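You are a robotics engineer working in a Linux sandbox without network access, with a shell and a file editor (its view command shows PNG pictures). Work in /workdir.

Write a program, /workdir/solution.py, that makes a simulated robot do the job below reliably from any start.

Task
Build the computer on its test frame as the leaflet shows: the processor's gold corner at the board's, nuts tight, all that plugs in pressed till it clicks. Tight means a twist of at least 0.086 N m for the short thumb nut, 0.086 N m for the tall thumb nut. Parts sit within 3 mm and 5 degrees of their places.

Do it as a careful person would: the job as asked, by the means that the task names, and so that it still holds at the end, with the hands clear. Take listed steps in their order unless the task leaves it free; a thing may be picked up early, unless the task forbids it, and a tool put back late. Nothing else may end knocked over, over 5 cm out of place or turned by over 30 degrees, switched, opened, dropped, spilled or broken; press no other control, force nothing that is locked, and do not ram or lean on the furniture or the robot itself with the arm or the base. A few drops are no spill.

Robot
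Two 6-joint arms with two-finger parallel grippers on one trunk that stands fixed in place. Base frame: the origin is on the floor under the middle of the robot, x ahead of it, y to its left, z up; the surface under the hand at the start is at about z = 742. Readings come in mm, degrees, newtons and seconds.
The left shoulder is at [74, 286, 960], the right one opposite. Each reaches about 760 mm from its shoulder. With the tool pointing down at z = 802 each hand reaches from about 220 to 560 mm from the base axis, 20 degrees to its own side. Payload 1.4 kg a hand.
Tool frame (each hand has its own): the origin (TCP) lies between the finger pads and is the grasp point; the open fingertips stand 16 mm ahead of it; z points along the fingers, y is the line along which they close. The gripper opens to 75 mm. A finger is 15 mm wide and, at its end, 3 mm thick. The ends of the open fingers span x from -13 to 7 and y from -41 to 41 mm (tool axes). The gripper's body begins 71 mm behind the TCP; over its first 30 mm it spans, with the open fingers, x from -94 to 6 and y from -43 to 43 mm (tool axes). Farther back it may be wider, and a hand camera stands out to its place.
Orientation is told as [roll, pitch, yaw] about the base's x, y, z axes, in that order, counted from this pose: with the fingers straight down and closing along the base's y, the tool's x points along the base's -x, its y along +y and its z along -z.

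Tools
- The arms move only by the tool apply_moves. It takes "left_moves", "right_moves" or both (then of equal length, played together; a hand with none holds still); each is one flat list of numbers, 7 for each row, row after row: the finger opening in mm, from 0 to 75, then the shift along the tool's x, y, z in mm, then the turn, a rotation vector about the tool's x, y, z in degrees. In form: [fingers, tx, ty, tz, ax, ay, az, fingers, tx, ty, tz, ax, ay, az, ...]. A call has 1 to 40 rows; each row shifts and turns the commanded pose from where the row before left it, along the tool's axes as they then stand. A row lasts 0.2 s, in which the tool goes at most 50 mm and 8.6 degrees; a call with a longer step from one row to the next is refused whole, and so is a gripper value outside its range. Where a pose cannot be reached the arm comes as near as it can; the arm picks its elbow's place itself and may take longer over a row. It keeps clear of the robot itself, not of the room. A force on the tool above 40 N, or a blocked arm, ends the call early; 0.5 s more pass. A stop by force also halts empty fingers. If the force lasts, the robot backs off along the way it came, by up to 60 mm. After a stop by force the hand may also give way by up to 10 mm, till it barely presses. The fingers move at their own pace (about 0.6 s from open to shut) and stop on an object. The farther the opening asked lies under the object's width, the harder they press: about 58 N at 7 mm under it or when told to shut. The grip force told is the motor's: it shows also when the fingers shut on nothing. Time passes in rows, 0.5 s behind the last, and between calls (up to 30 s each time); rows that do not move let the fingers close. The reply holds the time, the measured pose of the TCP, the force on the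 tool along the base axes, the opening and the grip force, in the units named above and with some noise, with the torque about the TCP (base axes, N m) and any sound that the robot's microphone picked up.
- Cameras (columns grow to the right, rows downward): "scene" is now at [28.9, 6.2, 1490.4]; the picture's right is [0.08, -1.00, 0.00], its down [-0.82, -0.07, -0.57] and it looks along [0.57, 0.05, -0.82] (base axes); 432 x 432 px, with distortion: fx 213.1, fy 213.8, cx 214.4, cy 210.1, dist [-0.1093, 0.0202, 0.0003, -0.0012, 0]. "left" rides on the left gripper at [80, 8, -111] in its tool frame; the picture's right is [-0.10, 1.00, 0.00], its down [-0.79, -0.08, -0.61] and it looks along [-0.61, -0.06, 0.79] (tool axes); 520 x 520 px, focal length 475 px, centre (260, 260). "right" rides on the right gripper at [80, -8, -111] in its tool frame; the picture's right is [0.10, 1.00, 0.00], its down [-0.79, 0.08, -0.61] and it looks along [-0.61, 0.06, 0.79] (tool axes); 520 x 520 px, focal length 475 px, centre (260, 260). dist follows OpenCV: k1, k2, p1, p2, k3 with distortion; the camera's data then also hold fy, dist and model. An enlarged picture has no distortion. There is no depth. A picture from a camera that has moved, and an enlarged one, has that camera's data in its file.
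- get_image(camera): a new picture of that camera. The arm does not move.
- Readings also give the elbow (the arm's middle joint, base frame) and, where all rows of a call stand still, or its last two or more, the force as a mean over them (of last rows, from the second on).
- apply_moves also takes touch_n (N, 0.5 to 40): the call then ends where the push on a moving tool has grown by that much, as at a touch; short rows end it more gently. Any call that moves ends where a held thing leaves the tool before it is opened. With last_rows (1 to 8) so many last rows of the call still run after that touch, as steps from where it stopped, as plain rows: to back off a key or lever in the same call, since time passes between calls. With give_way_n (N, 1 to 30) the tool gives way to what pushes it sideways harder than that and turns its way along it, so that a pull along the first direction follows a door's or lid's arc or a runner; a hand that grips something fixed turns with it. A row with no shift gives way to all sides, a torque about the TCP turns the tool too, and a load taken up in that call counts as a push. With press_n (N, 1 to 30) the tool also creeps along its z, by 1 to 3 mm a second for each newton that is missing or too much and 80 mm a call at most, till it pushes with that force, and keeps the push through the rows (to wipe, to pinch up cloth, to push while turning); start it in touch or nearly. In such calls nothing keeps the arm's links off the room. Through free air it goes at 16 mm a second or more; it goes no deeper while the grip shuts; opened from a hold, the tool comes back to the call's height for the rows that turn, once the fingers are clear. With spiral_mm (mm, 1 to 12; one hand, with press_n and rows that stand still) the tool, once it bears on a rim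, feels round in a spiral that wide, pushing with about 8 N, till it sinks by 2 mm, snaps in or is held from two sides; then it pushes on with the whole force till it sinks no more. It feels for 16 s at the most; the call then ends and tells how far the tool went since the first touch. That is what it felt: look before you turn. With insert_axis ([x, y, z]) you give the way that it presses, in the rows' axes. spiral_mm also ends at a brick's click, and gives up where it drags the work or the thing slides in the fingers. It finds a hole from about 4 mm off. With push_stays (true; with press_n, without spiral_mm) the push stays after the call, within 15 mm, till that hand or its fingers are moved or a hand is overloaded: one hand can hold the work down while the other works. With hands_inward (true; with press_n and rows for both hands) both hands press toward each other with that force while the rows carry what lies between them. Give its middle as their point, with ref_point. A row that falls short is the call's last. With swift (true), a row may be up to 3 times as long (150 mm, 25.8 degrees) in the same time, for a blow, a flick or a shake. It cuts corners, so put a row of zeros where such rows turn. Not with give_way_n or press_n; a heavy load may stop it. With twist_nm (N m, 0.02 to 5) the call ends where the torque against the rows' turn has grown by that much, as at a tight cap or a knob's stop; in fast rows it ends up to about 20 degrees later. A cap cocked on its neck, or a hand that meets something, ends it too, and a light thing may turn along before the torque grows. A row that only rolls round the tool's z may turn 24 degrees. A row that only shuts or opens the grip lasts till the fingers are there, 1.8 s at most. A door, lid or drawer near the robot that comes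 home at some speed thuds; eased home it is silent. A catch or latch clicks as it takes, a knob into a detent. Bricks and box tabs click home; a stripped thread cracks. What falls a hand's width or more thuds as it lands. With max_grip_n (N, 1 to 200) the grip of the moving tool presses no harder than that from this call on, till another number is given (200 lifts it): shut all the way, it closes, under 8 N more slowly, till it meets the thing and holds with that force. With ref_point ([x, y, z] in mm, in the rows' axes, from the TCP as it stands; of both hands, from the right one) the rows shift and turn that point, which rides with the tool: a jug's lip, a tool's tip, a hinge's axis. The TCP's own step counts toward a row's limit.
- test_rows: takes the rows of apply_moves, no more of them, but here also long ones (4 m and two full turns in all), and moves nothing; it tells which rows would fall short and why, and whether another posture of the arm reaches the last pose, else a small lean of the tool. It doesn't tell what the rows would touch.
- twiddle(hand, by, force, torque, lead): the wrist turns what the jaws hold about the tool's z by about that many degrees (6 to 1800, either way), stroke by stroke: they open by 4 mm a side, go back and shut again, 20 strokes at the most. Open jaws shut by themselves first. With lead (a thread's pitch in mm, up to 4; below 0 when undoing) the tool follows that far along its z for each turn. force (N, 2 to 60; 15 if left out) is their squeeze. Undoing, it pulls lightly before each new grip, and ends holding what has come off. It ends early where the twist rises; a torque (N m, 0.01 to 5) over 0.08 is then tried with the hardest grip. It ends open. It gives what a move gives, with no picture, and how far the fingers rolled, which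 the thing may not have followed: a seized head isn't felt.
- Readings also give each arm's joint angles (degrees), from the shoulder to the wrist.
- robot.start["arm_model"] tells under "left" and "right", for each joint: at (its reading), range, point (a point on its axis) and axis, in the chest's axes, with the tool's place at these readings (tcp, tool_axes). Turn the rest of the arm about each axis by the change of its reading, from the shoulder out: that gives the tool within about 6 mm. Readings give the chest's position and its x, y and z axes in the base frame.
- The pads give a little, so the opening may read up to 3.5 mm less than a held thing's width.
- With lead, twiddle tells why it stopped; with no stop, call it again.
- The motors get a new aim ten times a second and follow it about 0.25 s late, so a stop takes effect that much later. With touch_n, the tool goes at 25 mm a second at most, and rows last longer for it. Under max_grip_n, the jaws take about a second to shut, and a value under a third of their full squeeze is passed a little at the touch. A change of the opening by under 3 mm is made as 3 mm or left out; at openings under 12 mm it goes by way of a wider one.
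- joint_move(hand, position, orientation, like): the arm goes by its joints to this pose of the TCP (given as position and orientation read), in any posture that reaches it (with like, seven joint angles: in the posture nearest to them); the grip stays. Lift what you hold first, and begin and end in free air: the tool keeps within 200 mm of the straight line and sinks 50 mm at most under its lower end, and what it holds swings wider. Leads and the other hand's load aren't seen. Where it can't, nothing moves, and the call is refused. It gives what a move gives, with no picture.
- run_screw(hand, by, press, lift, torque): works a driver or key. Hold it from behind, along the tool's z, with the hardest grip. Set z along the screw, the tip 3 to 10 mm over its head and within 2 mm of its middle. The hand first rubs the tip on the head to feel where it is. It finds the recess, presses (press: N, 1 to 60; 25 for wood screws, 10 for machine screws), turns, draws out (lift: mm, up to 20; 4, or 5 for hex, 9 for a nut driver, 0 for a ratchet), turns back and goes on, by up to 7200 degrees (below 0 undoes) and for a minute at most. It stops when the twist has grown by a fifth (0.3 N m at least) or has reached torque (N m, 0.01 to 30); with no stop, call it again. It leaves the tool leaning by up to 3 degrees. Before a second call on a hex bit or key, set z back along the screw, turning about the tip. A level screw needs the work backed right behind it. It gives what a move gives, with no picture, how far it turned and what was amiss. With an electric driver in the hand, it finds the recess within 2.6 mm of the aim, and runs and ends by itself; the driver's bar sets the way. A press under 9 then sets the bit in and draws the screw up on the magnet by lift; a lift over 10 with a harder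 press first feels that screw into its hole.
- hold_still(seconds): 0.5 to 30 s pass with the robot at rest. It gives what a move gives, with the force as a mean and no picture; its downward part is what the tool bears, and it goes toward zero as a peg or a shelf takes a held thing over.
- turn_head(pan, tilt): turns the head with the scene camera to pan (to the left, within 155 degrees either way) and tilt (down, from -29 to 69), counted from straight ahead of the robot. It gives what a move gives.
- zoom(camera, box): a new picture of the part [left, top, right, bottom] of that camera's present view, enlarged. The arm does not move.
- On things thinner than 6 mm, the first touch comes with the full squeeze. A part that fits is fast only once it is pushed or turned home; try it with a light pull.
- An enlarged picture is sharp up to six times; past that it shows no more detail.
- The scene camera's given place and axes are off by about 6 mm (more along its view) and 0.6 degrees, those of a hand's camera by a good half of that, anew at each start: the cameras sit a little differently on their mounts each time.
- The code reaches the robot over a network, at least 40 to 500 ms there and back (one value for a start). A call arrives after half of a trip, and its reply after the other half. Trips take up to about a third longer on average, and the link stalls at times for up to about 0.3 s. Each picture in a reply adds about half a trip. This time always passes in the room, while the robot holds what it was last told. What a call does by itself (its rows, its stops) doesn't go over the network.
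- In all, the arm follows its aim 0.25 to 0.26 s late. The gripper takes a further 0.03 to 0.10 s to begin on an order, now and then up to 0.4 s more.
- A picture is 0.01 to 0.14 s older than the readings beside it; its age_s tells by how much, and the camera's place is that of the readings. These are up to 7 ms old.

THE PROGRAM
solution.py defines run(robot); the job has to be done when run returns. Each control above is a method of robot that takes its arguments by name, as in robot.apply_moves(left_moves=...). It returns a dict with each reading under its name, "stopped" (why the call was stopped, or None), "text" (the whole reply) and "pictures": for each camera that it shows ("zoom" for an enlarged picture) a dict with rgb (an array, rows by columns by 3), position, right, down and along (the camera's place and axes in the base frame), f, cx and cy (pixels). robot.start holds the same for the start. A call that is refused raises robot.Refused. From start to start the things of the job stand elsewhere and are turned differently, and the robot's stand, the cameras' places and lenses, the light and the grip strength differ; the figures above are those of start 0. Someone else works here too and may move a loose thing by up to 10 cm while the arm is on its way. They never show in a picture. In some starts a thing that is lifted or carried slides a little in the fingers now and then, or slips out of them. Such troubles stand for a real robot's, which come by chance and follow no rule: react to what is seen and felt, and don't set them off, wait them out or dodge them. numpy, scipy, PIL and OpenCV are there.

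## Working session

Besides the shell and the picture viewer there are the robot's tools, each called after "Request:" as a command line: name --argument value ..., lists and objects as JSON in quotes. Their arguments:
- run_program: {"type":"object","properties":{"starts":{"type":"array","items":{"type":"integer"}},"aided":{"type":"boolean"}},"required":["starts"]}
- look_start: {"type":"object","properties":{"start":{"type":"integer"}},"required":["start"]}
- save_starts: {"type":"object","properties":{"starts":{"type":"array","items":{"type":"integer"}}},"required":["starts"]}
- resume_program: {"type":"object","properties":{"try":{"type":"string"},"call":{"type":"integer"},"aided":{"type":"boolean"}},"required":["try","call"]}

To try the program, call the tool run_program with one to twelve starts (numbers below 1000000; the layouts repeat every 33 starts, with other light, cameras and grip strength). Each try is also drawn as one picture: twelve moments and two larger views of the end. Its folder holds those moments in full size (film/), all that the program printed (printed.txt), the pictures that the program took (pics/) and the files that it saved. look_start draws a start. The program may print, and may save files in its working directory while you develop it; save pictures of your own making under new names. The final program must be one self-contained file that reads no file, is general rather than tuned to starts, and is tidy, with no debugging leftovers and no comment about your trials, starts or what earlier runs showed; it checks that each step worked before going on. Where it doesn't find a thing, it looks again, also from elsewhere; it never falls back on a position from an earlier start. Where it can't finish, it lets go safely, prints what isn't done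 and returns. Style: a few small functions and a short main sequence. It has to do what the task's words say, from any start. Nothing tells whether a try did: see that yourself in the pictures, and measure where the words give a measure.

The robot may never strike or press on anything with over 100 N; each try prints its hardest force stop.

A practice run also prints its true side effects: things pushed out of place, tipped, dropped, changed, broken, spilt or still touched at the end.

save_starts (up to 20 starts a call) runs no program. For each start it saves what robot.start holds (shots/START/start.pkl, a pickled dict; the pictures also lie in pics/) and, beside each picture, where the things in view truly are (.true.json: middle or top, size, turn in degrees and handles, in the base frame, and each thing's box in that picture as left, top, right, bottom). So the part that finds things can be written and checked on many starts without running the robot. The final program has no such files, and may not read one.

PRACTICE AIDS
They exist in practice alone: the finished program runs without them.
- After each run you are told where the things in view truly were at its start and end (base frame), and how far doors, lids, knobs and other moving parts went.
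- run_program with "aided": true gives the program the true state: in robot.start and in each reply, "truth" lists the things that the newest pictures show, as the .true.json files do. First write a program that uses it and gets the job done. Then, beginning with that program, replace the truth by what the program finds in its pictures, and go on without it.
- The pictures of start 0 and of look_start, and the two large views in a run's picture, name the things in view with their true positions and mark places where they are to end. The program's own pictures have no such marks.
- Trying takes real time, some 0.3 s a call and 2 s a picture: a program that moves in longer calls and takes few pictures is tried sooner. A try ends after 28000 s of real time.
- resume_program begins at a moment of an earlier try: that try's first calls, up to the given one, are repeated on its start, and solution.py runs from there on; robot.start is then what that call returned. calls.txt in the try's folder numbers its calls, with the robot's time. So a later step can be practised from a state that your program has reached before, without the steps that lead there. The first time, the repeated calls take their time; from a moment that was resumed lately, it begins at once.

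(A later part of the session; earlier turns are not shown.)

```bash
cd /workdir; cat src/20_models.py src/25_parts.py src/57_room.py
```

```text
# ---------------------------------------------------------------- the things (x to the right, y to the back, as on the leaflet)

GREEN, RED, WHITE, BLACK, BLUE = (45, 105, 60), (175, 40, 35), (225, 222, 212), (42, 42, 44), (40, 75, 160)
STEEL, BRASS, ORANGE, YELLOW = (165, 170, 175), (175, 140, 50), (215, 115, 40), (230, 205, 45)
GREY, MAT, SHADE, MIRROR = (185, 185, 187), (85, 140, 185), (9, 9, 9), (60, 95, 70)
DARK, COPPER, ZINC, TEAL, NAVY = (62, 64, 70), (205, 135, 60), (150, 152, 155), (65, 130, 135), (45, 60, 120)

HOLES = (-75.1, 75.3), (75.2, 75.3), (-63.1, -77), (45.1, -77)
SOCKET = shift(12, -11.7)
BOARD_SHAPE = (box(0, 0, 170, 170, -1.7, 0, GREEN) + sum((rod(x, y, 4.9, -1, .05, BLACK) for x, y in HOLES), [])
         + block(-42, 58, 60.4, 84.4, 0, 32.3, MIRROR) + block(-42, 58, 60.4, 84.4, 32.3, 32.8, STEEL)
         + slot(-46.1, -11.8, 8.3, 140, 0, 6, 1.7, RED) + slot(72.2, -11.8, 8.3, 140, 0, 6, 1.7, RED)
         + slot(-78.2, -7.8, 8.3, 90, 0, 7.9, 1.7, WHITE) + slot(-22, 40.3, 28.3, 7.8, 0, 6.9, 1.6, BLUE)
         + slot(-18, -73.9, 26.1, 9.1, 0, 6.9, 1.6, BLACK)
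         + rod(46.1, 42.3, 10.2, 0, 1.8, WHITE) + rod(46.1, 42.3, 2.7, 1.8, 7, BRASS)
         + plate([(-20.2, -28.4), (-20.2, -44), (-4.6, -44)], 0, .1, YELLOW)
         + sum((rod(-33.1, y, 5.9, 0, 6.4, MIRROR) + rod(-33.1, y, 5.9, 6.4, 6.7, GREY) for y in (-19.8, -10.8, -1.8, 7.2)), [])
         + placed(SOCKET, box(0, 0, 44.7, 44.7, 0, 2.7, BLACK))
         + sum((placed(SOCKET @ turn(0, 0, a), box(0, 20.8, 44.7, 3.1, 2.7, 5.3, WHITE)
                       + box(20.8, 15.1, 3.1, 8.3, 2.7, 5.3, WHITE) + box(-20.8, 15.1, 3.1, 8.3, 2.7, 5.3, WHITE)
                       + rod(0, 45, 8, 0, 6.5, MIRROR) + rod(0, 45, 8, 6.5, 6.8, STEEL) + rod(0, 45, 4, 6.8, 16.5, GREY))
                for a in (0, 180)), []))

BOARD_SEAT = shift(-38.8, 4.4, 14.5)
FRAME = (block(-153.5, 156.3, -109.8, 109.8, -2.6, 0, (150, 150, 158))
         + placed(BOARD_SEAT, sum((rod(x, y, 8.4, -14.5, -1.7, BRASS) + pin(x, y, 3.9, -1.7, top, BRASS)
                                   for (x, y), top in zip(HOLES, (7.3, 3, 3, 7.3))), []))
         + sum((rod(x, 100.1, 10.2, 0, 12.1, BRASS) + pin(x, 100.1, 5.9, 12.1, 19.3, BRASS) for x in (-144, 144)), [])
         + slot(78.1, -37.1, 14.2, 77.3, 0, 25.4, 1.8, ORANGE) + slot(78.1, 47.1, 14.2, 77.3, 0, 25.4, 1.8, ORANGE)
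         + slot(128.1, 4.9, 47.7, 157.4, 0, 14.3, 2.4, (20, 20, 20)) + slot(102.1, -97.3, 22.6, 15.2, 0, 12, 4.2, BLUE)
         + rod(68, -97.3, 15.7, 0, 8.3, BLACK) + rod(68, -97.3, 10.8, 8.3, 10, GREY))


def tray(x0, x1, y0, y1):
    return block(x0, x1, y0, y1, -3, 0, GREY) + block(x0 + 1, x1 - 1, y0 + 1, y1 - 1, -6, -3, BLACK)


LEFT_TRAY = (tray(-100, 100, -260, 90) + box(-55, 0, 10, 140, 0, 14, ZINC) + box(55, 0, 10, 140, 0, 14, ZINC)
             + rod(55, -172, 3, 0, 4.6, ZINC, sides=8) + box(55, -230, 24, 24, 0, 8, ZINC)
             + sum((rod(x, -125, 3.6, 0, 10.6, ZINC, sides=8) + rod(x, -230, 3.6, 0, 4.7, ZINC, sides=8) for x in (-75, -25)), [])
             + slot(55, -122, 19, 11.5, 0, 11, 2, ZINC) + slot(-10, -178, 29, 8, 0, 10.6, 2, ZINC)
             + slot(-70, -178, 27, 10.2, 0, 7, 2, ZINC))
RIGHT_TRAY = (tray(-20, 190, -175, 195) + slot(90, 0, 21.5, 137, 0, 24, 2, ZINC)
              + sum((slot(x, 0, 12.8, 139.8, 0, 18, 2, ZINC) + slot(x * 45 / 42, 145, 13.9, 77, 0, 20, 2, ZINC) for x in (0, 42)), []))

# The mat in the base's axes, from its front left corner, and the room to keep out of beside and behind it.
TABLE_TOP, MAT_WIDTH, MAT_DEPTH = 742, 821, 448
TABLE = (block(0, 600, -MAT_WIDTH, 0, -20, 0, MAT) + block(0, 600, 0, 400, -20, 0, (140, 140, 150))
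         + block(62, 400, 20, 400, 0, 33, ORANGE) + block(MAT_DEPTH + 39, 650, -MAT_WIDTH, 400, 0, 200, WHITE)
         + sum((block(MAT_DEPTH + d, 600, -415, 30, 0, 1.7 * d + 25, WHITE) for d in (0, 15, 30, 45)), []))

# The robot's chest overhangs the table; the fingertips may go under it as long as they stay below a height. The head's mast stands on it.
CHEST_FRONT, CHEST_TOP, UNDER_CHEST, MAST = 168, 852, 772, (-45, 0)
CHEST = block(0, CHEST_FRONT, -420, 420, 795, CHEST_TOP, DARK) + sum((rod(60, y, 138, CHEST_TOP, 1000, DARK) for y in (-300, 300)), [])
TIP = 16.3


def taper(*levels):
    """A shape through rectangles that are given as (z, xs, ys)."""
    rings = [[(x, y, z) for x in xs for y in ys] for z, xs, ys in levels]
    return [Solid(a + b, SHADE) for a, b in zip(rings, rings[1:])]


# A finger as the cameras see it, and the room that it takes.
FINGER = taper((13.7, (-6, 6), (0, 2.9)), (-11.7, (-27.3, 5.6), (.6, 7.6)), (-51, (-65.5, 6.4), (3.4, 23.3)), (-70, (-84, 9), (3.4, 23.3)))
FINGER_BULK = taper((TIP, (-7, 7), (0, 3)), (10, (-9, 7), (0, 3.2)), (-11.7, (-29, 7), (.6, 7.8)), (-38, (-58, 7), (2.5, 18.5)),
                    (-48, (-82, 7), (3.4, 22.5)), (-59, (-97, 8), (3.4, 26)), (-70, (-99, 9), (3.4, 28)))
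FINGERS = FINGER, placed(np.diag([1., -1, 1, 1]), FINGER)
PALM = block(-96, 11, -50, 50, -100, -70, SHADE) + taper((-47, (-80, -70), (-47, 47)), (-59, (-97, -70), (-47, 47)), (-70, (-99, -70), (-47, 47)))
WRIST = rod(-44, 0, 70, -200, -100, SHADE, sides=8) + block(0, 96, -22, 22, -128, -97, SHADE)
MOUNT = {'left': shift(80.05, 8.1, -111.3) @ turn(-28.48, -31.42, 91.8),
         'right': shift(80.35, -8.15, -111.75) @ turn(-30.56, -27.75, 81.11)}


def gripper(pose, gap):
    return [(FINGERS[0], pose @ shift(y=gap / 2)), (FINGERS[1], pose @ shift(y=-gap / 2)), (PALM, pose)]


class Kind:
    """A kind of part, with its origin under its middle.

    folds: how many turns about its z leave it as it is. pinches: where it can be taken, as (point, closing axis, width).
    rests: the poses in which it can lie on a level top. entry: how far above its seat it first touches.
    clicks: whether it plugs in. twins: the turns after which only its colours tell that it has been turned. weight: in N."""

    def __init__(self, name, solids, folds, pinches, rests, entry, clicks=True, twins=(), weight=0.):
        self.name, self.solids, self.pinches, self.entry = name, solids, pinches, entry
        self.clicks, self.twins, self.weight = clicks, twins, weight
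        self.turns = np.array([turn(z=a) for a in np.arange(folds) * 360 / folds])
        self.points = np.concatenate([solid.points for solid in solids])
        self.dots, self.sole = dots(solids, 6), self.points[self.points[:, 2] < self.points[:, 2].min() + .3]
        corners = self.points[ConvexHull(self.points).vertices]
        self.feet = np.r_[corners[::len(corners) // 24 + 1], self.dots[::len(self.dots) // 30 + 1]]
        self.middle, self.size = (self.points.min(0) + self.points.max(0)) / 2, norm(np.ptp(self.points, axis=0))
        self.ups = np.concatenate([(rest @ self.turns)[:, 2, :3] for rest in [UP, *rests]])
        self.rests = [shift(*-apply(rest, self.middle)[:2], -apply(rest, self.points)[:, 2].min()) @ rest for rest in rests]

    def within(self, points):
        low, high = points.min(0), points.max(0)
        near = [solid for solid in self.solids if (solid.box[0] < high).all() and (solid.box[-1] > low).all()]
        return distance_to(near or self.solids[:1], points) < 0


def nut(name, height, lean, entry, colour):
    solids = rod(0, 0, 10, 0, height - 11, colour) + rod(0, 0, 16, height - 11, height, colour) + rod(0, 0, 4.6, -.1, height + .1, BLACK)
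    pinches = [((0, 0, height - 5), Y, 16)] + [((0, 0, z), Y, 10) for z in (.5, 11, 20) if z < height - 11]
    pinches += [((0, 0, height / 2), Z, height)]
    return Kind(name, solids, 24, pinches, [UP, turn(y=90 - lean), OVER], entry, False)


UP, OVER, FLAT, FLIPPED = turn(), turn(y=180), turn(y=90), turn(y=-90)
BOARD = Kind('main board', BOARD_SHAPE, 1, [((8, 72.4, 22), Y, 24), ((12, -11.7, 3.2), Y, 44.7), ((12, 3.4, 3.2), X, 44.7)],
             [UP], 6.6, False, weight=3.7)
NUTS = SHORT_NUT, TALL_NUT = nut('short thumb nut', 20, 0, 7.1, BRASS), nut('tall thumb nut', 42, 5, 6.4, BLUE)
PROCESSOR = Kind('processor', box(0, 0, 37.6, 37.6, 0, 1, GREEN) + box(0, 0, 36, 36, 1, 4, GREY) + box(7, 7, 10.2, 10.2, 4, 4.1, (115, 115, 118))
                 + plate([(-17, -17), (-17, -2.8), (-2.8, -17)], 4, 4.1, YELLOW),
                 1, [((0, 0, z), axis, 37) for z in (1.6, 2.4) for axis in (X, Y)], [UP, OVER], 2.4, False, [turn(z=a) for a in (90, 180, 270)])
BEEPER = Kind('beeper', rod(0, 0, 12, 0, 15.9, BLACK) + rod(0, 0, 9.35, 15.9, 16.1, (115, 115, 115)), 24,
              [((0, 0, z), Y, 12) for z in (10, 1, -1.5)] + [((0, 0, 8), Z, 16)], [UP, FLAT, OVER], 5.2, twins=[shift(z=16) @ OVER])
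CARD = Kind('wireless card', box(0, 0, 1.7, 22, 0, 7, BRASS) + box(0, 0, 1.7, 22, 7, 30, BLUE) + box(0, 0, 3.3, 18.2, 11.3, 25.6, GREY),
            2, [((0, 0, 21), X, 3.3), ((0, 0, 21), Y, 22)], [FLAT], 6.5)
CELL = Kind('coin cell', placed(shift(z=10) @ turn(y=90), rod(0, 0, 20, -1.6, 1.6, GREY, sides=20)),
            2, [((0, 0, 14), X, 3.2), ((0, 0, 10), Y, 20)], [FLAT], 6.5)
MEMORY = Kind('memory module', box(0, 0, 1.3, 132.6, 0, 6.7, BRASS) + box(0, 0, 6, 132.6, 6.7, 32.9, RED) + box(0, 0, 6, 120.2, 32.9, 36.6, WHITE),
              2, [((0, y, z), X, 6) for y, z in ((0, 19), (0, 27.5), (-45, 27.5), (45, 27.5))] + [((0, y, 18.5), Z, 37) for y in (-40, 40)], [FLAT], 5.6)
COOLER = Kind('finned cooler', box(0, 0, 15.8, 105.7, 0, 2.2, COPPER) + box(0, 0, 58, 58, 3, 27.7, STEEL)
              + sum((rod(0, 45 * s, 5.5, 0, 2.3, DARK) + rod(25 * s, 25 * s, 3, 27.7, 34.5, GREY, sides=8) for s in (-1, 1)), []),
              2, [((*off * np.cross(axis, Z)[:2], 17), axis, 58) for axis in (X, Y) for off in (0, -18, 18)], [UP], 8.5, False)
FAN = Kind('cooler fan', box(0, 0, 60, 60, 0, 15, BLACK) + rod(0, 0, 54, -.05, 15.05, (150, 80, 35), sides=20) + rod(0, 0, 25, 1, 15.1, ORANGE)
           + sum((rod(x, y, 5, -.1, 15.1, SHADE, sides=8) for x in (-25.2, 25.2) for y in (-25.2, 25.2)), []),
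           4, [((0, y, 8), X, 60) for y in (0, -20, 20)], [UP, OVER], 6.8)
GRAPHICS = Kind('graphics card', box(0, 0, 1.8, 130, 8, 69, NAVY) + block(-13.6, -.9, -60, 60, 10, 66.6, DARK)
                + box(0, 0, 1.7, 84, 0, 8, BRASS) + box(-7.35, 0, 4.2, 99, 66.6, 66.7, (100, 180, 235)),
                1, [((-6.35, y, z), X, 14.5) for y in (0, -40, 40) for z in (38, 56)] + [((-6.35, y, 38.5), Z, 60) for y in (-53, 53)]
                + [((-7, y, 38.3), Z, 56.6) for y in (-30, 0, 30)], [FLAT, FLIPPED], 7.5, weight=1.5)
SUPPLY = Kind('power supply', box(0, 0, 40, 149.4, 0, 81, DARK),
              2, [((0, y, z), X, 40) for y in (0, -45, 45) for z in (46, 66)], [UP], 14.3, False, weight=5.8)
DRIVE = Kind('solid state drive', box(0, 0, 6.6, 69.7, 0, 100, BLACK) + box(0, 0, 6.8, 56.5, 40, 54.4, GREY) + box(0, 0, 6.8, 56.5, 54.4, 92.3, TEAL),
             2, [((0, 0, z), X, 7) for z in (86, 65, 50)] + [((0, 0, 60), Y, 70)], [FLAT], 25.4)
AERIAL = Kind('aerial', rod(0, 0, 12, 0, 21, BLACK) + rod(0, 0, 12, 21, 106.5, BLACK, 7.7) + rod(0, 0, 7.7, 106.5, 108, BLACK, 4.5),
              24, [((0, 0, z), Y, 13 - z / 20) for z in (95, 70, 35)], [turn(y=91)], 6.3)
STICK = Kind('boot stick', box(0, 0, 4.5, 12, 0, 13, STEEL) + box(0, 0, 8, 17.3, 13, 50, YELLOW),
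             2, [((0, 0, z), axis, width) for z in (41, 22) for axis, width in ((X, 8), (Y, 17.3))], [FLAT], 12)
POSTS = [(*apply(BOARD_SEAT, (x, y, 0))[:2], 6) for x, y in HOLES] + [(x, 100.1, 6) for x in (-144, 144)]
TEST_FRAME = Kind('test frame', FRAME, 1, [(post, axis, 8.5 + 2 * (post[1] > 100)) for post in POSTS for axis in (X, Y)]
                  + [((78.1, y, 16), X, 14.1) for y in (-50, 60)], [UP], 0, False)

# Where the parts stand on the trays.
LEFT_HOMES = [(BOARD, shift(z=15.7)), (PROCESSOR, shift(55, -230, 8) @ turn(z=90)), (STICK, shift(55, -122) @ turn(z=90)),
              (CARD, shift(-10, -178) @ turn(z=90)), (CELL, shift(-70, -178) @ turn(z=90))]
RIGHT_HOMES = [(MEMORY, shift()), (MEMORY, shift(42)), (GRAPHICS, shift(96.6)), (DRIVE, shift(0, 145)), (DRIVE, shift(45, 145)),
               (AERIAL, shift(105, 160)), (AERIAL, shift(160, 160))]
STRAYS = [SUPPLY, FAN, COOLER, TALL_NUT, TALL_NUT, SHORT_NUT, SHORT_NUT, BEEPER]

# The leaflet's steps: each part, whether it goes on the board or on the frame, and its seat there.
STEPS = [(BOARD, False, BOARD_SEAT), *[(SHORT_NUT, False, BOARD_SEAT @ shift(*HOLES[k])) for k in (0, 3)],
         (PROCESSOR, True, SOCKET @ shift(z=3.4)), (BEEPER, True, shift(46.1, 42.3, 1.8)),
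         (CARD, True, shift(-22, 40.3, .4) @ turn(z=90)), (CELL, True, shift(-18, -73.9) @ turn(z=90)),
         (MEMORY, True, shift(-46.1, -11.8, .4)), (MEMORY, True, shift(72.2, -11.8, .4)), (COOLER, True, SOCKET @ shift(z=8)),
         (TALL_NUT, True, SOCKET @ shift(0, 45, 10.2)), (TALL_NUT, True, SOCKET @ shift(0, -45, 10.2)),
         (FAN, True, SOCKET @ shift(z=35.5)), (GRAPHICS, True, shift(-78.2, -7.8, .4)), (SUPPLY, False, shift(128.1, 4.9)),
         (DRIVE, False, shift(78.1, 47.1)), (DRIVE, False, shift(78.1, -37.1)), (STICK, False, shift(102.1, -97.3) @ turn(z=90)),
         (AERIAL, False, shift(-144, 100.1, 12.1)), (AERIAL, False, shift(144, 100.1, 12.1))]


# ---------------------------------------------------------------- room to move

FINGER_DOTS = [dots(FINGER_BULK[:2], 4), dots(FINGER_BULK[2:4], 10), dots(FINGER_BULK[4:], 20)]
PALM_DOTS, BODY_DOTS, WRIST_MIDDLE = dots(PALM, 12), dots(PALM + WRIST, 22), np.array([-44, 0, -100])


def opening_for(width):
    return float(np.clip(width + 11, 15, 75))


def hand_dots(gap):
    """Points on the gripper in three groups, from the fingertips back."""
    tips, middle, roots = (np.r_[p + gap / 2 * Y, p * [1, -1, 1] - gap / 2 * Y] for p in FINGER_DOTS)
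    return tips, middle, np.r_[roots, BODY_DOTS]


def way_out(points):
    """The shift that brings all of these points out from under the chest."""
    return shift(x=np.max(CHEST_FRONT + 6 - points[points[:, 2] < 795, 0], initial=0))


def body_at(poses):
    """Points on the gripper's body for each of many tool poses."""
    return BODY_DOTS[::3] @ poses[:, :3, :3].transpose(0, 2, 1) + poses[:, None, :3, 3]


def apart(first, second):
    """For pairs of tool poses, each given with its arm's shoulder, about how near the middles of the two arms come."""
    spines = []
    for shoulder, poses in (first, second):
        points = [poses[..., :3, :] @ (*WRIST_MIDDLE - back * Z, 1) for back in (0, 35, 70, 140)]
        elbow = .6 * shoulder + .4 * points[2] + 190 * Z
        spines.append(np.stack(points + [points[3] + part * (elbow - points[3]) for part in (.25, .5, .75, 1)], -2))
    return norm(spines[0][..., None, :] - spines[1][..., None, :, :], axis=-1).min((-1, -2))


class Heights:
    """The height of everything on the table, as a map; whatever clears it can also be lifted straight up."""

    CORNER, CELL, SHAPE = np.array([0, -800]), 1.25, (680, 1280)

    def __init__(self, bodies):
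        self.maps = {0: np.full(self.SHAPE, TABLE_TOP - 30, np.float32)}
        self.chest = np.float32(CHEST_TOP * any(solids is CHEST for solids, _ in bodies))
        for points in sorted((apply(pose, s.points) for solids, pose in bodies for s in solids if s is not CHEST[0]), key=lambda p: p[:, 2].max()):
            corners = cv2.convexHull(np.int32((points[:, :2] - self.CORNER)[:, ::-1] / self.CELL * 16))
            cv2.fillConvexPoly(self.maps[0], corners, float(points[:, 2].max()), shift=4)

    def at(self, points, margin=0):
        """The greatest height within the margin of each point; with a margin below 0, the least."""
        if margin not in self.maps:
            disc = cv2.getStructuringElement(cv2.MORPH_ELLIPSE, (2 * round(abs(margin) / self.CELL) + 1,) * 2)
            self.maps[margin] = (cv2.dilate if margin > 0 else cv2.erode)(self.maps[0], disc)
        cells = np.clip((points[..., :2] - self.CORNER) / self.CELL + .5, 0, np.array(self.SHAPE) - 1).astype(int)
        chest = (points[..., 0] < CHEST_FRONT + margin) & (points[..., 2] > UNDER_CHEST) & (abs(points[..., 1]) < 425)
        return np.maximum(self.maps[margin][cells[..., 0], cells[..., 1]], chest * self.chest)

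    def headroom(self, poses, points, margin):
        """For each pose, how far the points, taken that much wider, are above everything."""
        moved = np.float32(points) @ np.float32(poses[:, :3, :3]).transpose(0, 2, 1) + np.float32(poses[:, None, :3, 3])
        return (moved[..., 2] - self.at(moved, margin)).min(1)

    def wrist_room(self, arm, poses):
        """For each pose of an arm's tool, how far the motor that stands out from its wrist is above everything."""
        _, places, axes = chain(arm.side, arm.joints_at(poses))
        motors = places[:, 4] + 75 * SIDE[arm.side] * axes[:, 4]
        return motors[:, 2] - 40 - self.at(motors, 40)

    def sight(self, points, eyes):
        """Points on the lines of sight from some points to each of many eyes, and the share of the lines that is blocked."""
        lines = points[:, None] + unit(eyes - points.mean(0))[:, None, None] * np.arange(12, 200, 4)[:, None]
        return lines, (self.at(lines, 2) > lines[..., 2]).any(2).mean(1)

    def squeeze(self, poses, gap):
        """For each pose, a cost for how little room the gripper has there; infinite where it would touch."""
        cost = np.zeros(len(poses))
        for points, least, margins, prices in zip(hand_dots(gap), (-.8, 2, 4), ((1.3, 4), (2.5, 5, 9), (4, 9, 18)), ((1.2,), (1.5, .7), (1.5, .7))):
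            free = np.flatnonzero(np.isfinite(cost))
            room = self.headroom(poses[free], points, margins[0])
            cost[free] += np.where(room < least, np.inf, max(least, .4) / room.clip(.4) + (.4 - room).clip(0))
            free = free[room >= least]
            cost[free] += sum(price * (self.headroom(poses[free], points, margin) < min(least, 0)) for margin, price in zip(margins[1:], prices))
        return cost
```

```bash
cd /workdir; cat src/55_search.py src/60_arm.py; cat exp/r3.py
```

```text
# ---------------------------------------------------------------- searching for things whose place is not known

def mosaic(pictures, camera):
    """One view made of enlarged pictures of one camera."""
    views = [View(picture, camera) for picture in pictures]
    corners = np.concatenate([([(0, 0), view.size - 1] - view.centre) / view.f for view in views]) * views[0].f
    low, high = corners.min(0), corners.max(0)
    grid = np.stack(np.meshgrid(*map(np.arange, low, high)), -1) / views[0].f
    rgb = np.zeros((*grid.shape[:2], 3), np.uint8)
    for view, picture in zip(views, pictures):
        pixels = view.centre + view.f * grid
        rgb[view.shows(pixels, 0)] = read_at(picture['rgb'], pixels)[view.shows(pixels, 0)]
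    return View({**pictures[0], 'rgb': rgb, 'cx': -low[0] - PIXEL, 'cy': -low[1] - PIXEL}, camera)


def find_mat(view):
    """The pose of the mat's front left corner."""
    points = np.stack(np.meshgrid(np.arange(100, 800, 2.), np.arange(-800, 800, 2.), TABLE_TOP, indexing='ij'), -1)[:, :, 0]
    red, green, blue = np.moveaxis(read_at(view.rgb, view.project(points)[0]), 2, 0)
    mask = (blue > 1.35 * red + 5) & (green > 1.2 * red)
    mask = cv2.morphologyEx(np.uint8(mask & (blue > .6 * np.median(blue[mask]))), cv2.MORPH_OPEN, np.ones((2, 2)))
    first, last = points[mask.sum(1) > 45, 0, 0][[0, -1]]
    filled = mask[abs(points[:, 0, 0] - first - MAT_DEPTH / 2) < MAT_DEPTH / 2].sum(0) > 12
    right = np.convolve(2. * filled - 1 + filled, np.ones(MAT_WIDTH // 2), 'valid').argmax()
    return shift(first if first > CHEST_FRONT + 30 else min(first, last - MAT_DEPTH - 39), points[0, right, 1] + MAT_WIDTH, TABLE_TOP)


class Looks:
    """A shape as points on its surface, with their normals, weights and colours, and points on its edges."""

    def __init__(self, solids, folds=1):
        random, faces, seams = np.random.default_rng(0), [], []
        for solid in solids:
            hull = ConvexHull(solid.points)
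            corners, ends = solid.points[hull.simplices], solid.points[solid.edges]
            area = np.cumsum(norm(np.cross(corners[:, 1] - corners[:, 0], corners[:, 2] - corners[:, 0]), axis=1) / 2)
            count = int(area[-1] ** .5 * min(2.5, 8 / len(solids) + .3)) + 1
            face = np.searchsorted(area, (np.arange(count) + .5) / count * area[-1])
            points = (random.dirichlet(np.ones(3), count)[..., None] * corners[face]).sum(1)
            faces.append(np.c_[points, hull.equations[face, :3], np.tile([area[-1] / count, *solid.colour], (count, 1))])
            seams.append(np.c_[ends[:, 0], ends[:, 1] - ends[:, 0], solid.faces[:, 0], solid.faces[:, 1]])
        faces, seams = np.concatenate(faces), np.concatenate(seams)
        faces = random.permutation(faces[distance_to(solids, faces[:, :3] + .03 * faces[:, 3:6]) > 0])
        length = np.cumsum(norm(seams[:, 3:6], axis=1))
        seams = seams[np.searchsorted(length, np.linspace(0, length[-1], 400, endpoint=False))]
        seams[:, :3] += seams[:, 3:6] * (np.arange(400)[:, None] * .618 % 1)
        self.seams = np.float32(random.permutation(seams[distance_to(solids, seams[:, :3] + .05 * (seams[:, 6:9] + seams[:, 9:])) > 0])[:240])
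        self.colours, self.which = np.unique(faces[:, 7:], axis=0, return_inverse=True)
        weights = faces[:, 6] / np.bincount(self.which, faces[:, 6])[self.which] ** .6
        self.points, self.normals = np.float32(faces[:, :3]), np.float32(faces[:, 3:6] * weights[:, None])
        self.solids, self.folds, self.size = solids, folds, norm(np.ptp(self.points, axis=0))
        self.middle = np.r_[0, 0, self.points[:, 2].mean()] if folds > 1 else self.points.mean(0)


class Evidence:
    """Tells how much better than the known scene a shape in some pose explains the colours and the edges in a view."""

    def __init__(self, view, scene):
        self.view, self.scene, self.maps = view, scene, {}
        pixels = np.stack(np.meshgrid(*(np.arange(0., n, 2) for n in view.size)), -1)
        self.depth, owner, colour = (v.reshape(*pixels.shape[:2], *v.shape[1:]) for v in cast(view, scene, pixels.reshape(-1, 2)))
        seen, self.mm = view.rgb[::2, ::2], view.f / np.median(self.depth[owner >= 0]) / 2
        light = (colour.sum(2) > 300) & (colour[..., 2] > 150) & (seen.sum(2) > 0)
        self.seen = seen * np.clip(np.median(colour[light].sum(1) / seen[light].sum(1)), .7, 1.7) if light.sum() > 99 else seen
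        points = view.pose[:3, 3] + view.rays(pixels) * self.depth[..., None]
        shade = Heights([body for body in scene if body[0] not in (PALM, *FINGERS)]).at(points, 6) > points[..., 2] + 3
        match = np.maximum(colour_match(self.seen, colour), shade * colour_match(self.seen, colour * .35))
        self.explained = np.where(seen.sum(2) == 0, 1, np.where(owner < 0, .5, match))
        known = cv2.morphologyEx(np.float32(colour), cv2.MORPH_GRADIENT, np.ones((3, 3))).max(2) > 15
        self.edges = orientation_field(view, 1.)[::2, ::2] * np.float32(1 - .8 * known)[..., None]
        stripes = (norm(cv2.GaussianBlur(self.edges, (0, 0), max(2 * self.mm, 3)), axis=2) / .35) ** 4
        self.edges, self.explained = self.edges / (1 + stripes[..., None]), self.explained / (1 + stripes)
        self.seen += (cv2.GaussianBlur(self.seen, (0, 0), 1.2 * self.mm) - self.seen) * (stripes / (1 + stripes))[..., None]

    def colours(self, looks):
        """For each colour of a shape, how well it suits each pixel: in itself and against the known scene, taken together."""
        if looks not in self.maps:
            self.maps[looks] = np.float32([colour_match(self.seen, colour * .9) - .7 * self.explained for colour in looks.colours])
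        return self.maps[looks]

    def cells(self, local):
        """For points in the camera's axes, their cells in the maps and whether they are in sight."""
        u, v = ((self.view.centre[k] + self.view.f * local[k] / np.maximum(local[2], 1)) / 2 + .5 for k in (0, 1))
        inside = (u >= 0) & (v >= 0) & (u < self.depth.shape[1]) & (v < self.depth.shape[0])
        cells = np.int32(v * inside) * self.depth.shape[1] + np.int32(u * inside)
        return cells, inside & (local[2] < self.depth.ravel()[cells] + 4)

    def suggests(self, looks, points):
        """How much unexplained colour of the shape, and how many unexplained edges, there are round each point."""
        cells, seen = self.cells(apply(inv(self.view.pose), points + 8 * Z).T)
        odd = (self.colours(looks).max(0) - .3 * self.explained).clip(0) + norm(self.edges, axis=2)
        return seen * cv2.blur(odd, (int(looks.size / 3 * self.mm) + 1,) * 2).ravel()[cells]

    def score(self, looks, poses, blur, share=1.):
        """For each pose, sums for the colours and for the edges, blurred by so many mm, and their weights."""
        poses = np.float32(inv(self.view.pose) @ poses)
        turns, places = poses[:, :3, :3].transpose(1, 0, 2), poses[:, :3, 3].T[..., None]
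        eyes, count, seams = -(turns * places).sum(0), int(len(looks.points) * share), looks.seams[:int(len(looks.seams) * share)]

        def facing(points, normals):
            return eyes @ normals.T - (points * normals).sum(1)

        cells, seen = self.cells(turns @ looks.points[:count].T + places)
        weight = facing(looks.points[:count], looks.normals[:count]).clip(0) / norm(eyes, axis=1, keepdims=True)
        gain = self.colours(looks).reshape(len(looks.colours), -1)[looks.which[:count], cells]
        sums = [(gain * weight * seen).sum(1), (weight * (.4 + .6 * seen)).sum(1)]
        if blur not in self.maps:
            width = max(blur * self.mm, .5)
            self.maps[blur] = cv2.GaussianBlur(self.edges, (0, 0), width).reshape(-1, 2).T * np.float32(np.hypot(1, width))
        (x, y, z), (dx, dy, dz) = local, _ = turns @ seams[:, :3].T + places, turns @ seams[:, 3:6].T
        (cells, seen), a, b = self.cells(local), y * dz - z * dy, z * dx - x * dz
        first, second = facing(seams[:, :3], seams[:, 6:9]) > 0, facing(seams[:, :3], seams[:, 9:]) > 0
        weight = (first != second) + np.float32(.5) * (first & ((seams[:, 6:9] * seams[:, 9:]).sum(1) < .7) & second)
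        gain = ((self.maps[blur][0][cells] * (a * a - b * b) + self.maps[blur][1][cells] * 2 * a * b) / (a * a + b * b + 1e-3)).clip(-.3, .7)
        return np.array(sums + [(gain * weight * seen).sum(1), (weight * (.4 + .6 * seen)).sum(1)])


def rate(evidence, looks, poses, blur, share=1.):
    """For each pose, how well the colours and how well the edges speak for it in all the views."""
    sums = np.hstack([sum(e.score(looks, poses[k:k + 1000], blur, share) for e in evidence) for k in range(0, len(poses), 1000)])
    return sums[0] / (sums[1].mean() + 1e-6) + sums[2] / (sums[3] + 1e-6)


def jitter(random, poses, pivot, doubt):
    """The poses, each shifted and turned at random about a point of the shape."""
    steps, places = random.normal(size=(len(poses), 6)) * doubt, poses[:, :3, :3] @ pivot + poses[:, :3, 3]
    moved = poses.copy()
    moved[:, :3, :3] = Rotation.from_rotvec(steps[:, 3:], degrees=True).as_matrix() @ poses[:, :3, :3]
    moved[:, :3, 3] = places + steps[:, :3] - moved[:, :3, :3] @ pivot
    return moved


def distinct(poses, scores, looks, gap, count):
    """The best poses, no two of which are alike, and not all in one neighbourhood."""
    poses, scores, chosen = poses[np.argsort(-scores)[:3000]], -np.sort(-scores)[:3000], []
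    marks = poses[:, :3, :3] @ (looks.middle + looks.size / 4 * np.r_[[Z, -Z]]).T + poses[:, :3, 3:]
    while len(chosen) < count and scores.max() > -np.inf:
        k = scores.argmax()
        chosen.append(poses[k])
        spin = abs(np.angle((poses[:, :3, 0] @ poses[k, :3, :2] @ [1, 1j]) ** looks.folds)) / looks.folds
        away = norm(marks - marks[k], axis=1).max(1)
        scores = np.where(np.maximum(away, spin * looks.size / 3) > gap, scores - 2 / count * (away < 2 * looks.size), -np.inf)
    return np.array(chosen)


def seek(evidence, looks, poses, doubt, unlikely, known=(), tries=6):
    """Improves the best of many poses by trial, then fits them and the known ones to the edges. Gives the best merit and its pose.

    unlikely gives a penalty for each of some poses."""
    random, found = np.random.default_rng(0), []
    for level, (fine, count) in enumerate(((1, 150), (.6, 60), (.35, 25), (.2, tries))):
        scores = rate(evidence, looks, poses, fine * looks.size / 30, 1 if level else .35) - unlikely(poses)
        best = distinct(poses, scores, looks, looks.size / 12 + doubt[0] * (count == tries), count)
        poses = np.r_[best, jitter(random, np.repeat(best, 3000 // count, 0), looks.middle, fine * np.array(doubt))]
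    for pose in [*known, *best]:
        spread, supports, sums = np.diag(np.square(doubt)) / 4, [], 0
        for e in evidence:
            pivot = apply(pose, looks.middle)
            motion, information, support = locate(e.view, [(looks.solids, pose)], e.scene, pivot, spread)
            pose, spread = about(pivot, motion) @ pose, inv(information) + np.diag([2] * 3 + [.1] * 3)
            supports, sums = supports + list(support), sums + e.score(looks, pose[None], looks.size / 100)[:, 0]
        merit = (sums[::2] / np.maximum(sums[1::2], 1e-6)).sum() - unlikely(pose[None])[0]
        found.append((merit * sum(supports) / (len(supports) + 5), pose))
    return max(found, key=lambda f: f[0])


def favour(view, scene, solids, pose, other):
    """How much better the colours in a view suit a shape in the other pose, at each pixel where the two poses differ."""
    corners = view.project(apply(pose, np.concatenate([solid.box for solid in solids])))[0].clip(0, view.size - 1)
    pixels = np.stack(np.meshgrid(*np.linspace(corners.min(0), corners.max(0), 60).T), -1)
    (_, owner, first), (_, _, second) = (cast(view, [(solids, p), *scene], pixels.reshape(-1, 2)) for p in (pose, other))
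    seen, differ = read_at(view.rgb, pixels).reshape(-1, 3), (owner == 0) & (norm(first - second, axis=1) > 80)
    border = (owner == 0) & ~differ & (cv2.dilate(np.uint8(differ).reshape(60, 60), np.ones((5, 5))).ravel() > 0)
    seen = seen * (np.median(first[border].sum(1) / (seen[border].sum(1) + 9)) if border.any() else 1)
    return list((colour_match(seen, second) - colour_match(seen, first))[differ])


def grid(x0, x1, y0, y1, step, z=0.):
    return np.stack(np.meshgrid(np.arange(x0, x1, step), np.arange(y0, y1, step), z), -1).reshape(-1, 3)


# ---------------------------------------------------------------- moving the arms

class Trouble(Exception):
    """A step did not go as planned."""


class Arm(Hand):
    """A hand that can be moved. Its aim, the commanded joints, has to lead the joints by a bias, by their drag and for its load."""

    def __init__(self, bench, side):
        super().__init__(bench.world, side)
        self.bench, self.load, self.opening, self.checks, self.misses, self.adrift = bench, None, 75., 0, 0, False
        self.read(bench.robot.start)
        self.aim, self.bias, self.drag, self.vague = self.joints, np.zeros(6), np.zeros(6), 9.

    def read(self, reply):
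        reading = shift(*reply[self.side + '_position'])
        reading[:3, :3] = Rotation.from_euler('xyz', reply[self.side + '_orientation'], degrees=True).as_matrix() * [-1, 1, -1]
        self.take(reading)
        self.gap, self.force = reply[self.side + '_finger_gap'], np.array(reply[self.side + '_contact_force'])

    def other(self):
        return next(arm for arm in self.bench.arms if arm is not self)

    def tip(self):
        return apply(self.pose(), TIP * Z)

    def dots(self):
        """Points on the gripper and on its load."""
        if not self.load:
            return np.concatenate(hand_dots(self.opening))
        return np.concatenate([*hand_dots(self.gap), apply(self.load.local, self.load.kind.dots)])

    def steps(self, aims, pace=1.):
        """The aims with enough between them that each is one row from the one before."""
        found, last = [], self.aim
        for aim in np.clip(aims, RANGES[:, 0] + 1, RANGES[:, 1] - 1):
            step = jacobian(self.side, last) @ (aim - last) / pace
            count = int(max(norm(step[:3]) / 40, norm(step[3:]) / 8.1, abs(aim - last).max() / 12 / pace)) + 1
            found += list(np.linspace(last, aim, count + 1)[1:])
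            last = aim
        return found

    def rows(self, aims):
        poses = chain(self.side, np.array([self.aim, *aims]))[0]
        return [round(float(v), 4) for step in inv(poses[:-1]) @ poses[1:] for v in (self.opening, *step[:3, 3], *turn_of(step))]

    def follow(self, aims, expected=None, **options):
        return self.bench.play({self: self.steps(aims, 2.5 if options.get('swift') else 1)}, expected, **options)

    def grip(self, opening, force=200):
        self.opening = opening
        self.follow([self.aim], max_grip_n=force)

    def release(self):
        self.load = None
        self.grip(self.opening or opening_for(self.gap + 1))

    def line(self, *poses):
        """The joints along the straight ways from pose to pose."""
        found = [self.pose()]
        for pose in poses:
            start, step = found[-1], step_to(found[-1], pose)
            count = int(max(norm(step[:3]) / 15, norm(step[3:]) / 5)) + 1
            found += [about(start[:3, 3], step * (k + 1) / count) @ start for k in range(count)]
        return self.joints_at(np.array(found[1:]))

    def holding(self, joints):
        """The aim that holds the arm, with its load, at these joints."""
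        if not self.load:
            return joints + self.bias
        middle = apply(chain(self.side, joints)[0] @ self.load.local, self.load.kind.middle)
        return joints + self.bias + lead(self.side, joints, self.load.kind.weight * Z, middle)

    def led(self, way):
        """The aims that bring the joints along a way."""
        aims = []
        for last, joints in zip([self.joints, *way], way):
            self.drag = np.where(abs(joints - last) > .03, DRAG * np.sign(joints - last), self.drag)
            aims.append(self.holding(joints) + self.drag)
        return aims

    def move(self, way, first=(), **options):
        """Leads the joints along a way, after some first aims, and learns the bias from where they stop."""
        start = self.place()
        self.follow([*first, *self.led(way)], **options)
        self.vague += .25 + (norm(self.place() - start) / 70) ** 2
        self.vague /= self.vague + 1
        self.bias = (self.bias + self.vague * (self.aim - self.drag - self.holding(self.joints))).clip(-9, 9)

    def glide(self, *poses):
        self.move(self.line(*poses))

    def reach(self, pose, within, times=3):
        """Glides to a pose, again if the fingertips are not within so many mm of their place."""
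        for _ in range(times):
            if norm(apply(pose, TIP * Z) - self.tip()) > within:
                self.glide(pose)

    def land(self, poses, force, point):
        """Glides through the poses and at the last presses straight down with a force, at a point."""
        aims = self.led(self.line(*poses))
        self.follow(aims + [aims[-1] + lead(self.side, self.joints, -share * force * Z, point) for share in (0, .5, 1)])

    def push(self, pose, force, point):
        """Pushes with a force at a point, as if the hand were to stay in this pose. Tells whether the arm could."""
        aim = self.holding(self.joints_at(pose)) + lead(self.side, self.joints, force, point)
        reply = self.follow(np.linspace(self.aim, aim, 5)[1:], 'out of reach|stopped')
        return not reply['stopped'] and 'out of reach' not in reply['text']

    def lift(self, height):
        """Goes straight up, also with a new load, and there sets the robot's commanded pose anew if it may be off."""
        out = way_out(apply(self.pose(), self.dots()))
        if out[0, 3] > 2:
            self.move(self.line(shift(z=10) @ self.pose(), shift(z=10) @ out @ self.pose()), expected='out of reach')
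        goal = shift(z=height) @ self.pose()
        for _ in range(4):
            self.vague += 9
            self.move(self.line(goal), expected='out of reach')
            if self.place()[2] > goal[2, 3] - max(8, height / 4):
                break
        else:
            raise Trouble(f'the {self.side} hand is caught')
        if self.adrift:
            aim, pose, self.adrift = self.joints, chain(self.side, self.joints)[0], False
            angles = Rotation.from_matrix(pose[:3, :3] * [-1, 1, -1]).as_euler('xyz', degrees=True)
            self.bench.call('joint_move', hand=self.side, position=pose[:3, 3].tolist(), orientation=angles.tolist(),
                            like=np.insert(aim, 2, 0).tolist())
            self.aim, self.bias = aim, self.bias + aim - self.holding(self.joints)

    def route(self, pose):
        """The joints on a way up, over everything and down to a pose."""
        goal, heights = self.joints_at(pose), self.bench.heights(self.load, *self.bench.arms)
        poses = np.array([self.pose_at(q) for q in np.linspace(self.joints, goal, int(abs(goal - self.joints).max() / 3) + 3)])
        room = min(20 + self.load.kind.size / 6, 42) if self.load else 20
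        height = poses[:, 2, 3] + np.maximum(room - heights.headroom(poses, self.dots(), 18), 10 - heights.wrist_room(self, poses)).clip(0)
        poses[:, 2, 3] = np.minimum(np.maximum.accumulate(height), np.maximum.accumulate(height[::-1])[::-1])
        over = self.joints_at(poses)
        over = np.r_[over[:1], over[:-1:2], over[-1:], over[-1:]]
        down = [shift(z=z) @ pose for z in np.arange(0, max(poses[-1, 2, 3] - pose[2, 3], 1), 25)[::-1]]
        return np.clip(np.r_[self.line(poses[0]), over, self.joints_at(np.array(down))], RANGES[:, 0] + 3, RANGES[:, 1] - 3)

    def travel(self, pose):
        self.vague += 2
        self.move(self.route(pose))
        if self.load:
            self.load.loosen((.5, .1, .5, .3, 1, .3), self.pose(), self.place())

    def park(self):
        pose = shift(150, 520 * SIDE[self.side], 1000) @ turn(z=40 * SIDE[self.side]) @ OVER
        if norm(pose[:3, 3] - self.place()) > 40:
            self.travel(pose)
TRIES=5
def run(robot):
    try:
        if STATE: bench=restore_state(robot,STATE); first=int(TAG)
        else:
            bench=Bench(robot); bench.face_table(); persist(survey,bench); save_state(bench,'s'); first=0; persist(calibrate,bench,bench.arms)
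            persist(bring_frame_near,bench)
        for i,(kind,on_board,seat) in list(enumerate(STEPS))[first:globals().get('LAST',99)]:
            note('STEP',i,kind.name); save_state(bench,str(i))
            part=next(p for p in bench.parts if p.kind is kind and not p.fitted)
            try: persist(mount,bench,part,bench.board if on_board else bench.frame,seat)
            except Exception as e:
                note('FAILED',i,e); print(i,str(e)[:70])
                if i==0: break
                with contextlib.suppress(Exception): recover(bench); stand_down(bench)
                for arm in bench.arms:
                    if arm.load: arm.load.put(None,arm.load.pose(),(1,)*6); arm.load.solids=None; arm.release()
                part.fitted=True
            finish()
        persist(stand_down,bench); note('STEP',20,'end')
    except Exception:
        print(traceback.format_exc()[-400:])
    finish()
```

```bash
cd /workdir; python exp/slips.py 2>&1 | tail -40; cat exp/fk.sh; ls runs | tail -30
```

```text
028_start12 1240 t2546 S
  slide 422 4 beeper [-3 -3  0  1  0  0] after 13s
  slide 455 4 beeper [ 1 -5 -1 -2 -2  0] after 22s
  slide 690 8 memory module [-1  3  3  2  1  0] after 16s
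  slide 769 10 tall thumb nut [-4 -2 -1  0  0  0] after 30s
  OUT 977 13 graphics card after 2s calls 1 row 4 of 4 way [('right',  (14.5),  ([-6.3, -2.8, 72.1]), 10)] 1.06 [294.4 -60. 764.5]
  slide 1074 14 power supply [ 0 11 -1  2  0  0] after 14s
028_start6 1597 t3138 S
  OUT 1093 13 graphics card after 2s calls 1 row 4 of 4 way [('right',  (14.5),  ([-6.3, 0. , 71.3]), 0)] 0.96 [271.2 -81.1 764.6]
  slide 1299 13 graphics card [0 3 3 3 0 0] after 263s
028_start8 1392 t2784 S
  OUT 1111 13 graphics card after 2s calls 1 row 4 of 4 way [('right',  (14.5),  ([-6.3, -1.3, 71.2]), 5)] 1.02 [298.3 -71.7 764.7]
029_start12 386 t714    
  OUT 140  after 21s calls 21 row 6 of 6 
029_start8 392 t621    
  OUT 64  after 2s calls 1 row 4 of 4 
030_start13 1124 t2650 S
  slide 395 4 beeper [-1 -4  2  2 -1  0] after 20s
  OUT 423 4 beeper after 70s calls 36 row 1 of 1 way [('left',  (11.9),  ([10.8, 0.3, -2.2]), 56), ('right',  (12.0),  ([ 0.8, -2.9, 27. ])
030_start15 1495 t3170 S
  slide 410 4 beeper [-4 -4  0  1  0  0] after 16s
  slide 445 4 beeper [ 0  5 -2 -1 -1  0] after 20s
  OUT 909 14 power supply after 4s calls 2 row 8 of 20 way [('right', np.int64(40),  ([ 0. , -9.3, 79.4]), 35)] 2.41 [553.7 -30.8 749.4]
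  slide 1312 15 solid state drive [ 0  0 -7  0  0  0] after 11s
  slide 1417 17 boot stick [ 0 -3 -4 -1  0  0] after 21s
030_start16 1542 t2776 S
  slide 122 1 short thumb nut [-4 -2  1  0  0  0] after 15s
  OUT 362 3 processor after 0s calls 0 row 1 of 1 way [('left', np.int64(37),  ([ 0. , 0. , 17.9]), 0)] 2.23 [429.5 -7. 767.4]
  slide 596 4 beeper [-6 -3  0 -4  0 -3] after 14s
  slide 614 4 beeper [ 0  4 -4  0  0  0] after 21s
  slide 653 5 wireless card [ 4 -8 -4  1  2  0] after 26s
  slide 658 5 wireless card [-9  4  6  2  6  0] after 31s
  OUT 983 11 tall thumb nut after 0s calls 0 row 1 of 1 way [('left', np.int64(16),  ([14.1, 0. , 45.2]), 24)] 4.52 [447.6 32.9 773.9]
  OUT 1104 11 tall thumb nut after 4s calls 2 row 10 of 10 way [('left', np.int64(16),  ([12.4, -0. , 44.1]), 24)] 5.73 [447.6 32.9 773.8]
  slide 1242 13 graphics card [ 4 -3  2 -1  0  0] after 11s
  slide 1283 13 graphics card [ 4 -3  0  0  0  1] after 6s
  slide 1287 13 graphics card [-4  4 -1  0  0 -1] after 17s
  slide 1462 17 boot stick [ 2  4 -2  3 -1  0] after 14s
030_start8 1083 t2041 S
  slide 923 16 solid state drive [  0   0 -21  -1   0   0] after 14s
# fk.sh starts... : dry runs on two cores
export OMP_NUM_THREADS=1 OPENBLAS_NUM_THREADS=1; cd /workdir
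printf '%s\n' "$@" | xargs -P2 -I{} sh -c 'timeout 1500 python exp/t_fake.py {} > /tmp/fk{}.txt 2>&1'
for s in "$@"; do tail -n 4 /tmp/fk$s.txt | cut -c1-${W:-1100} | grep .; done
024_start14
024_start15
024_start16
024_start17
024_start18
024_start19
025_start14
025_start18
025_start19
025_start2
026_start0
026_start1
026_start2
026_start3
027_start14
027_start18
027_start2
027_start9
028_start12
028_start6
028_start8
028_start9
029_start12
029_start3
029_start6
029_start8
030_start13
030_start15
030_start16
030_start8
```

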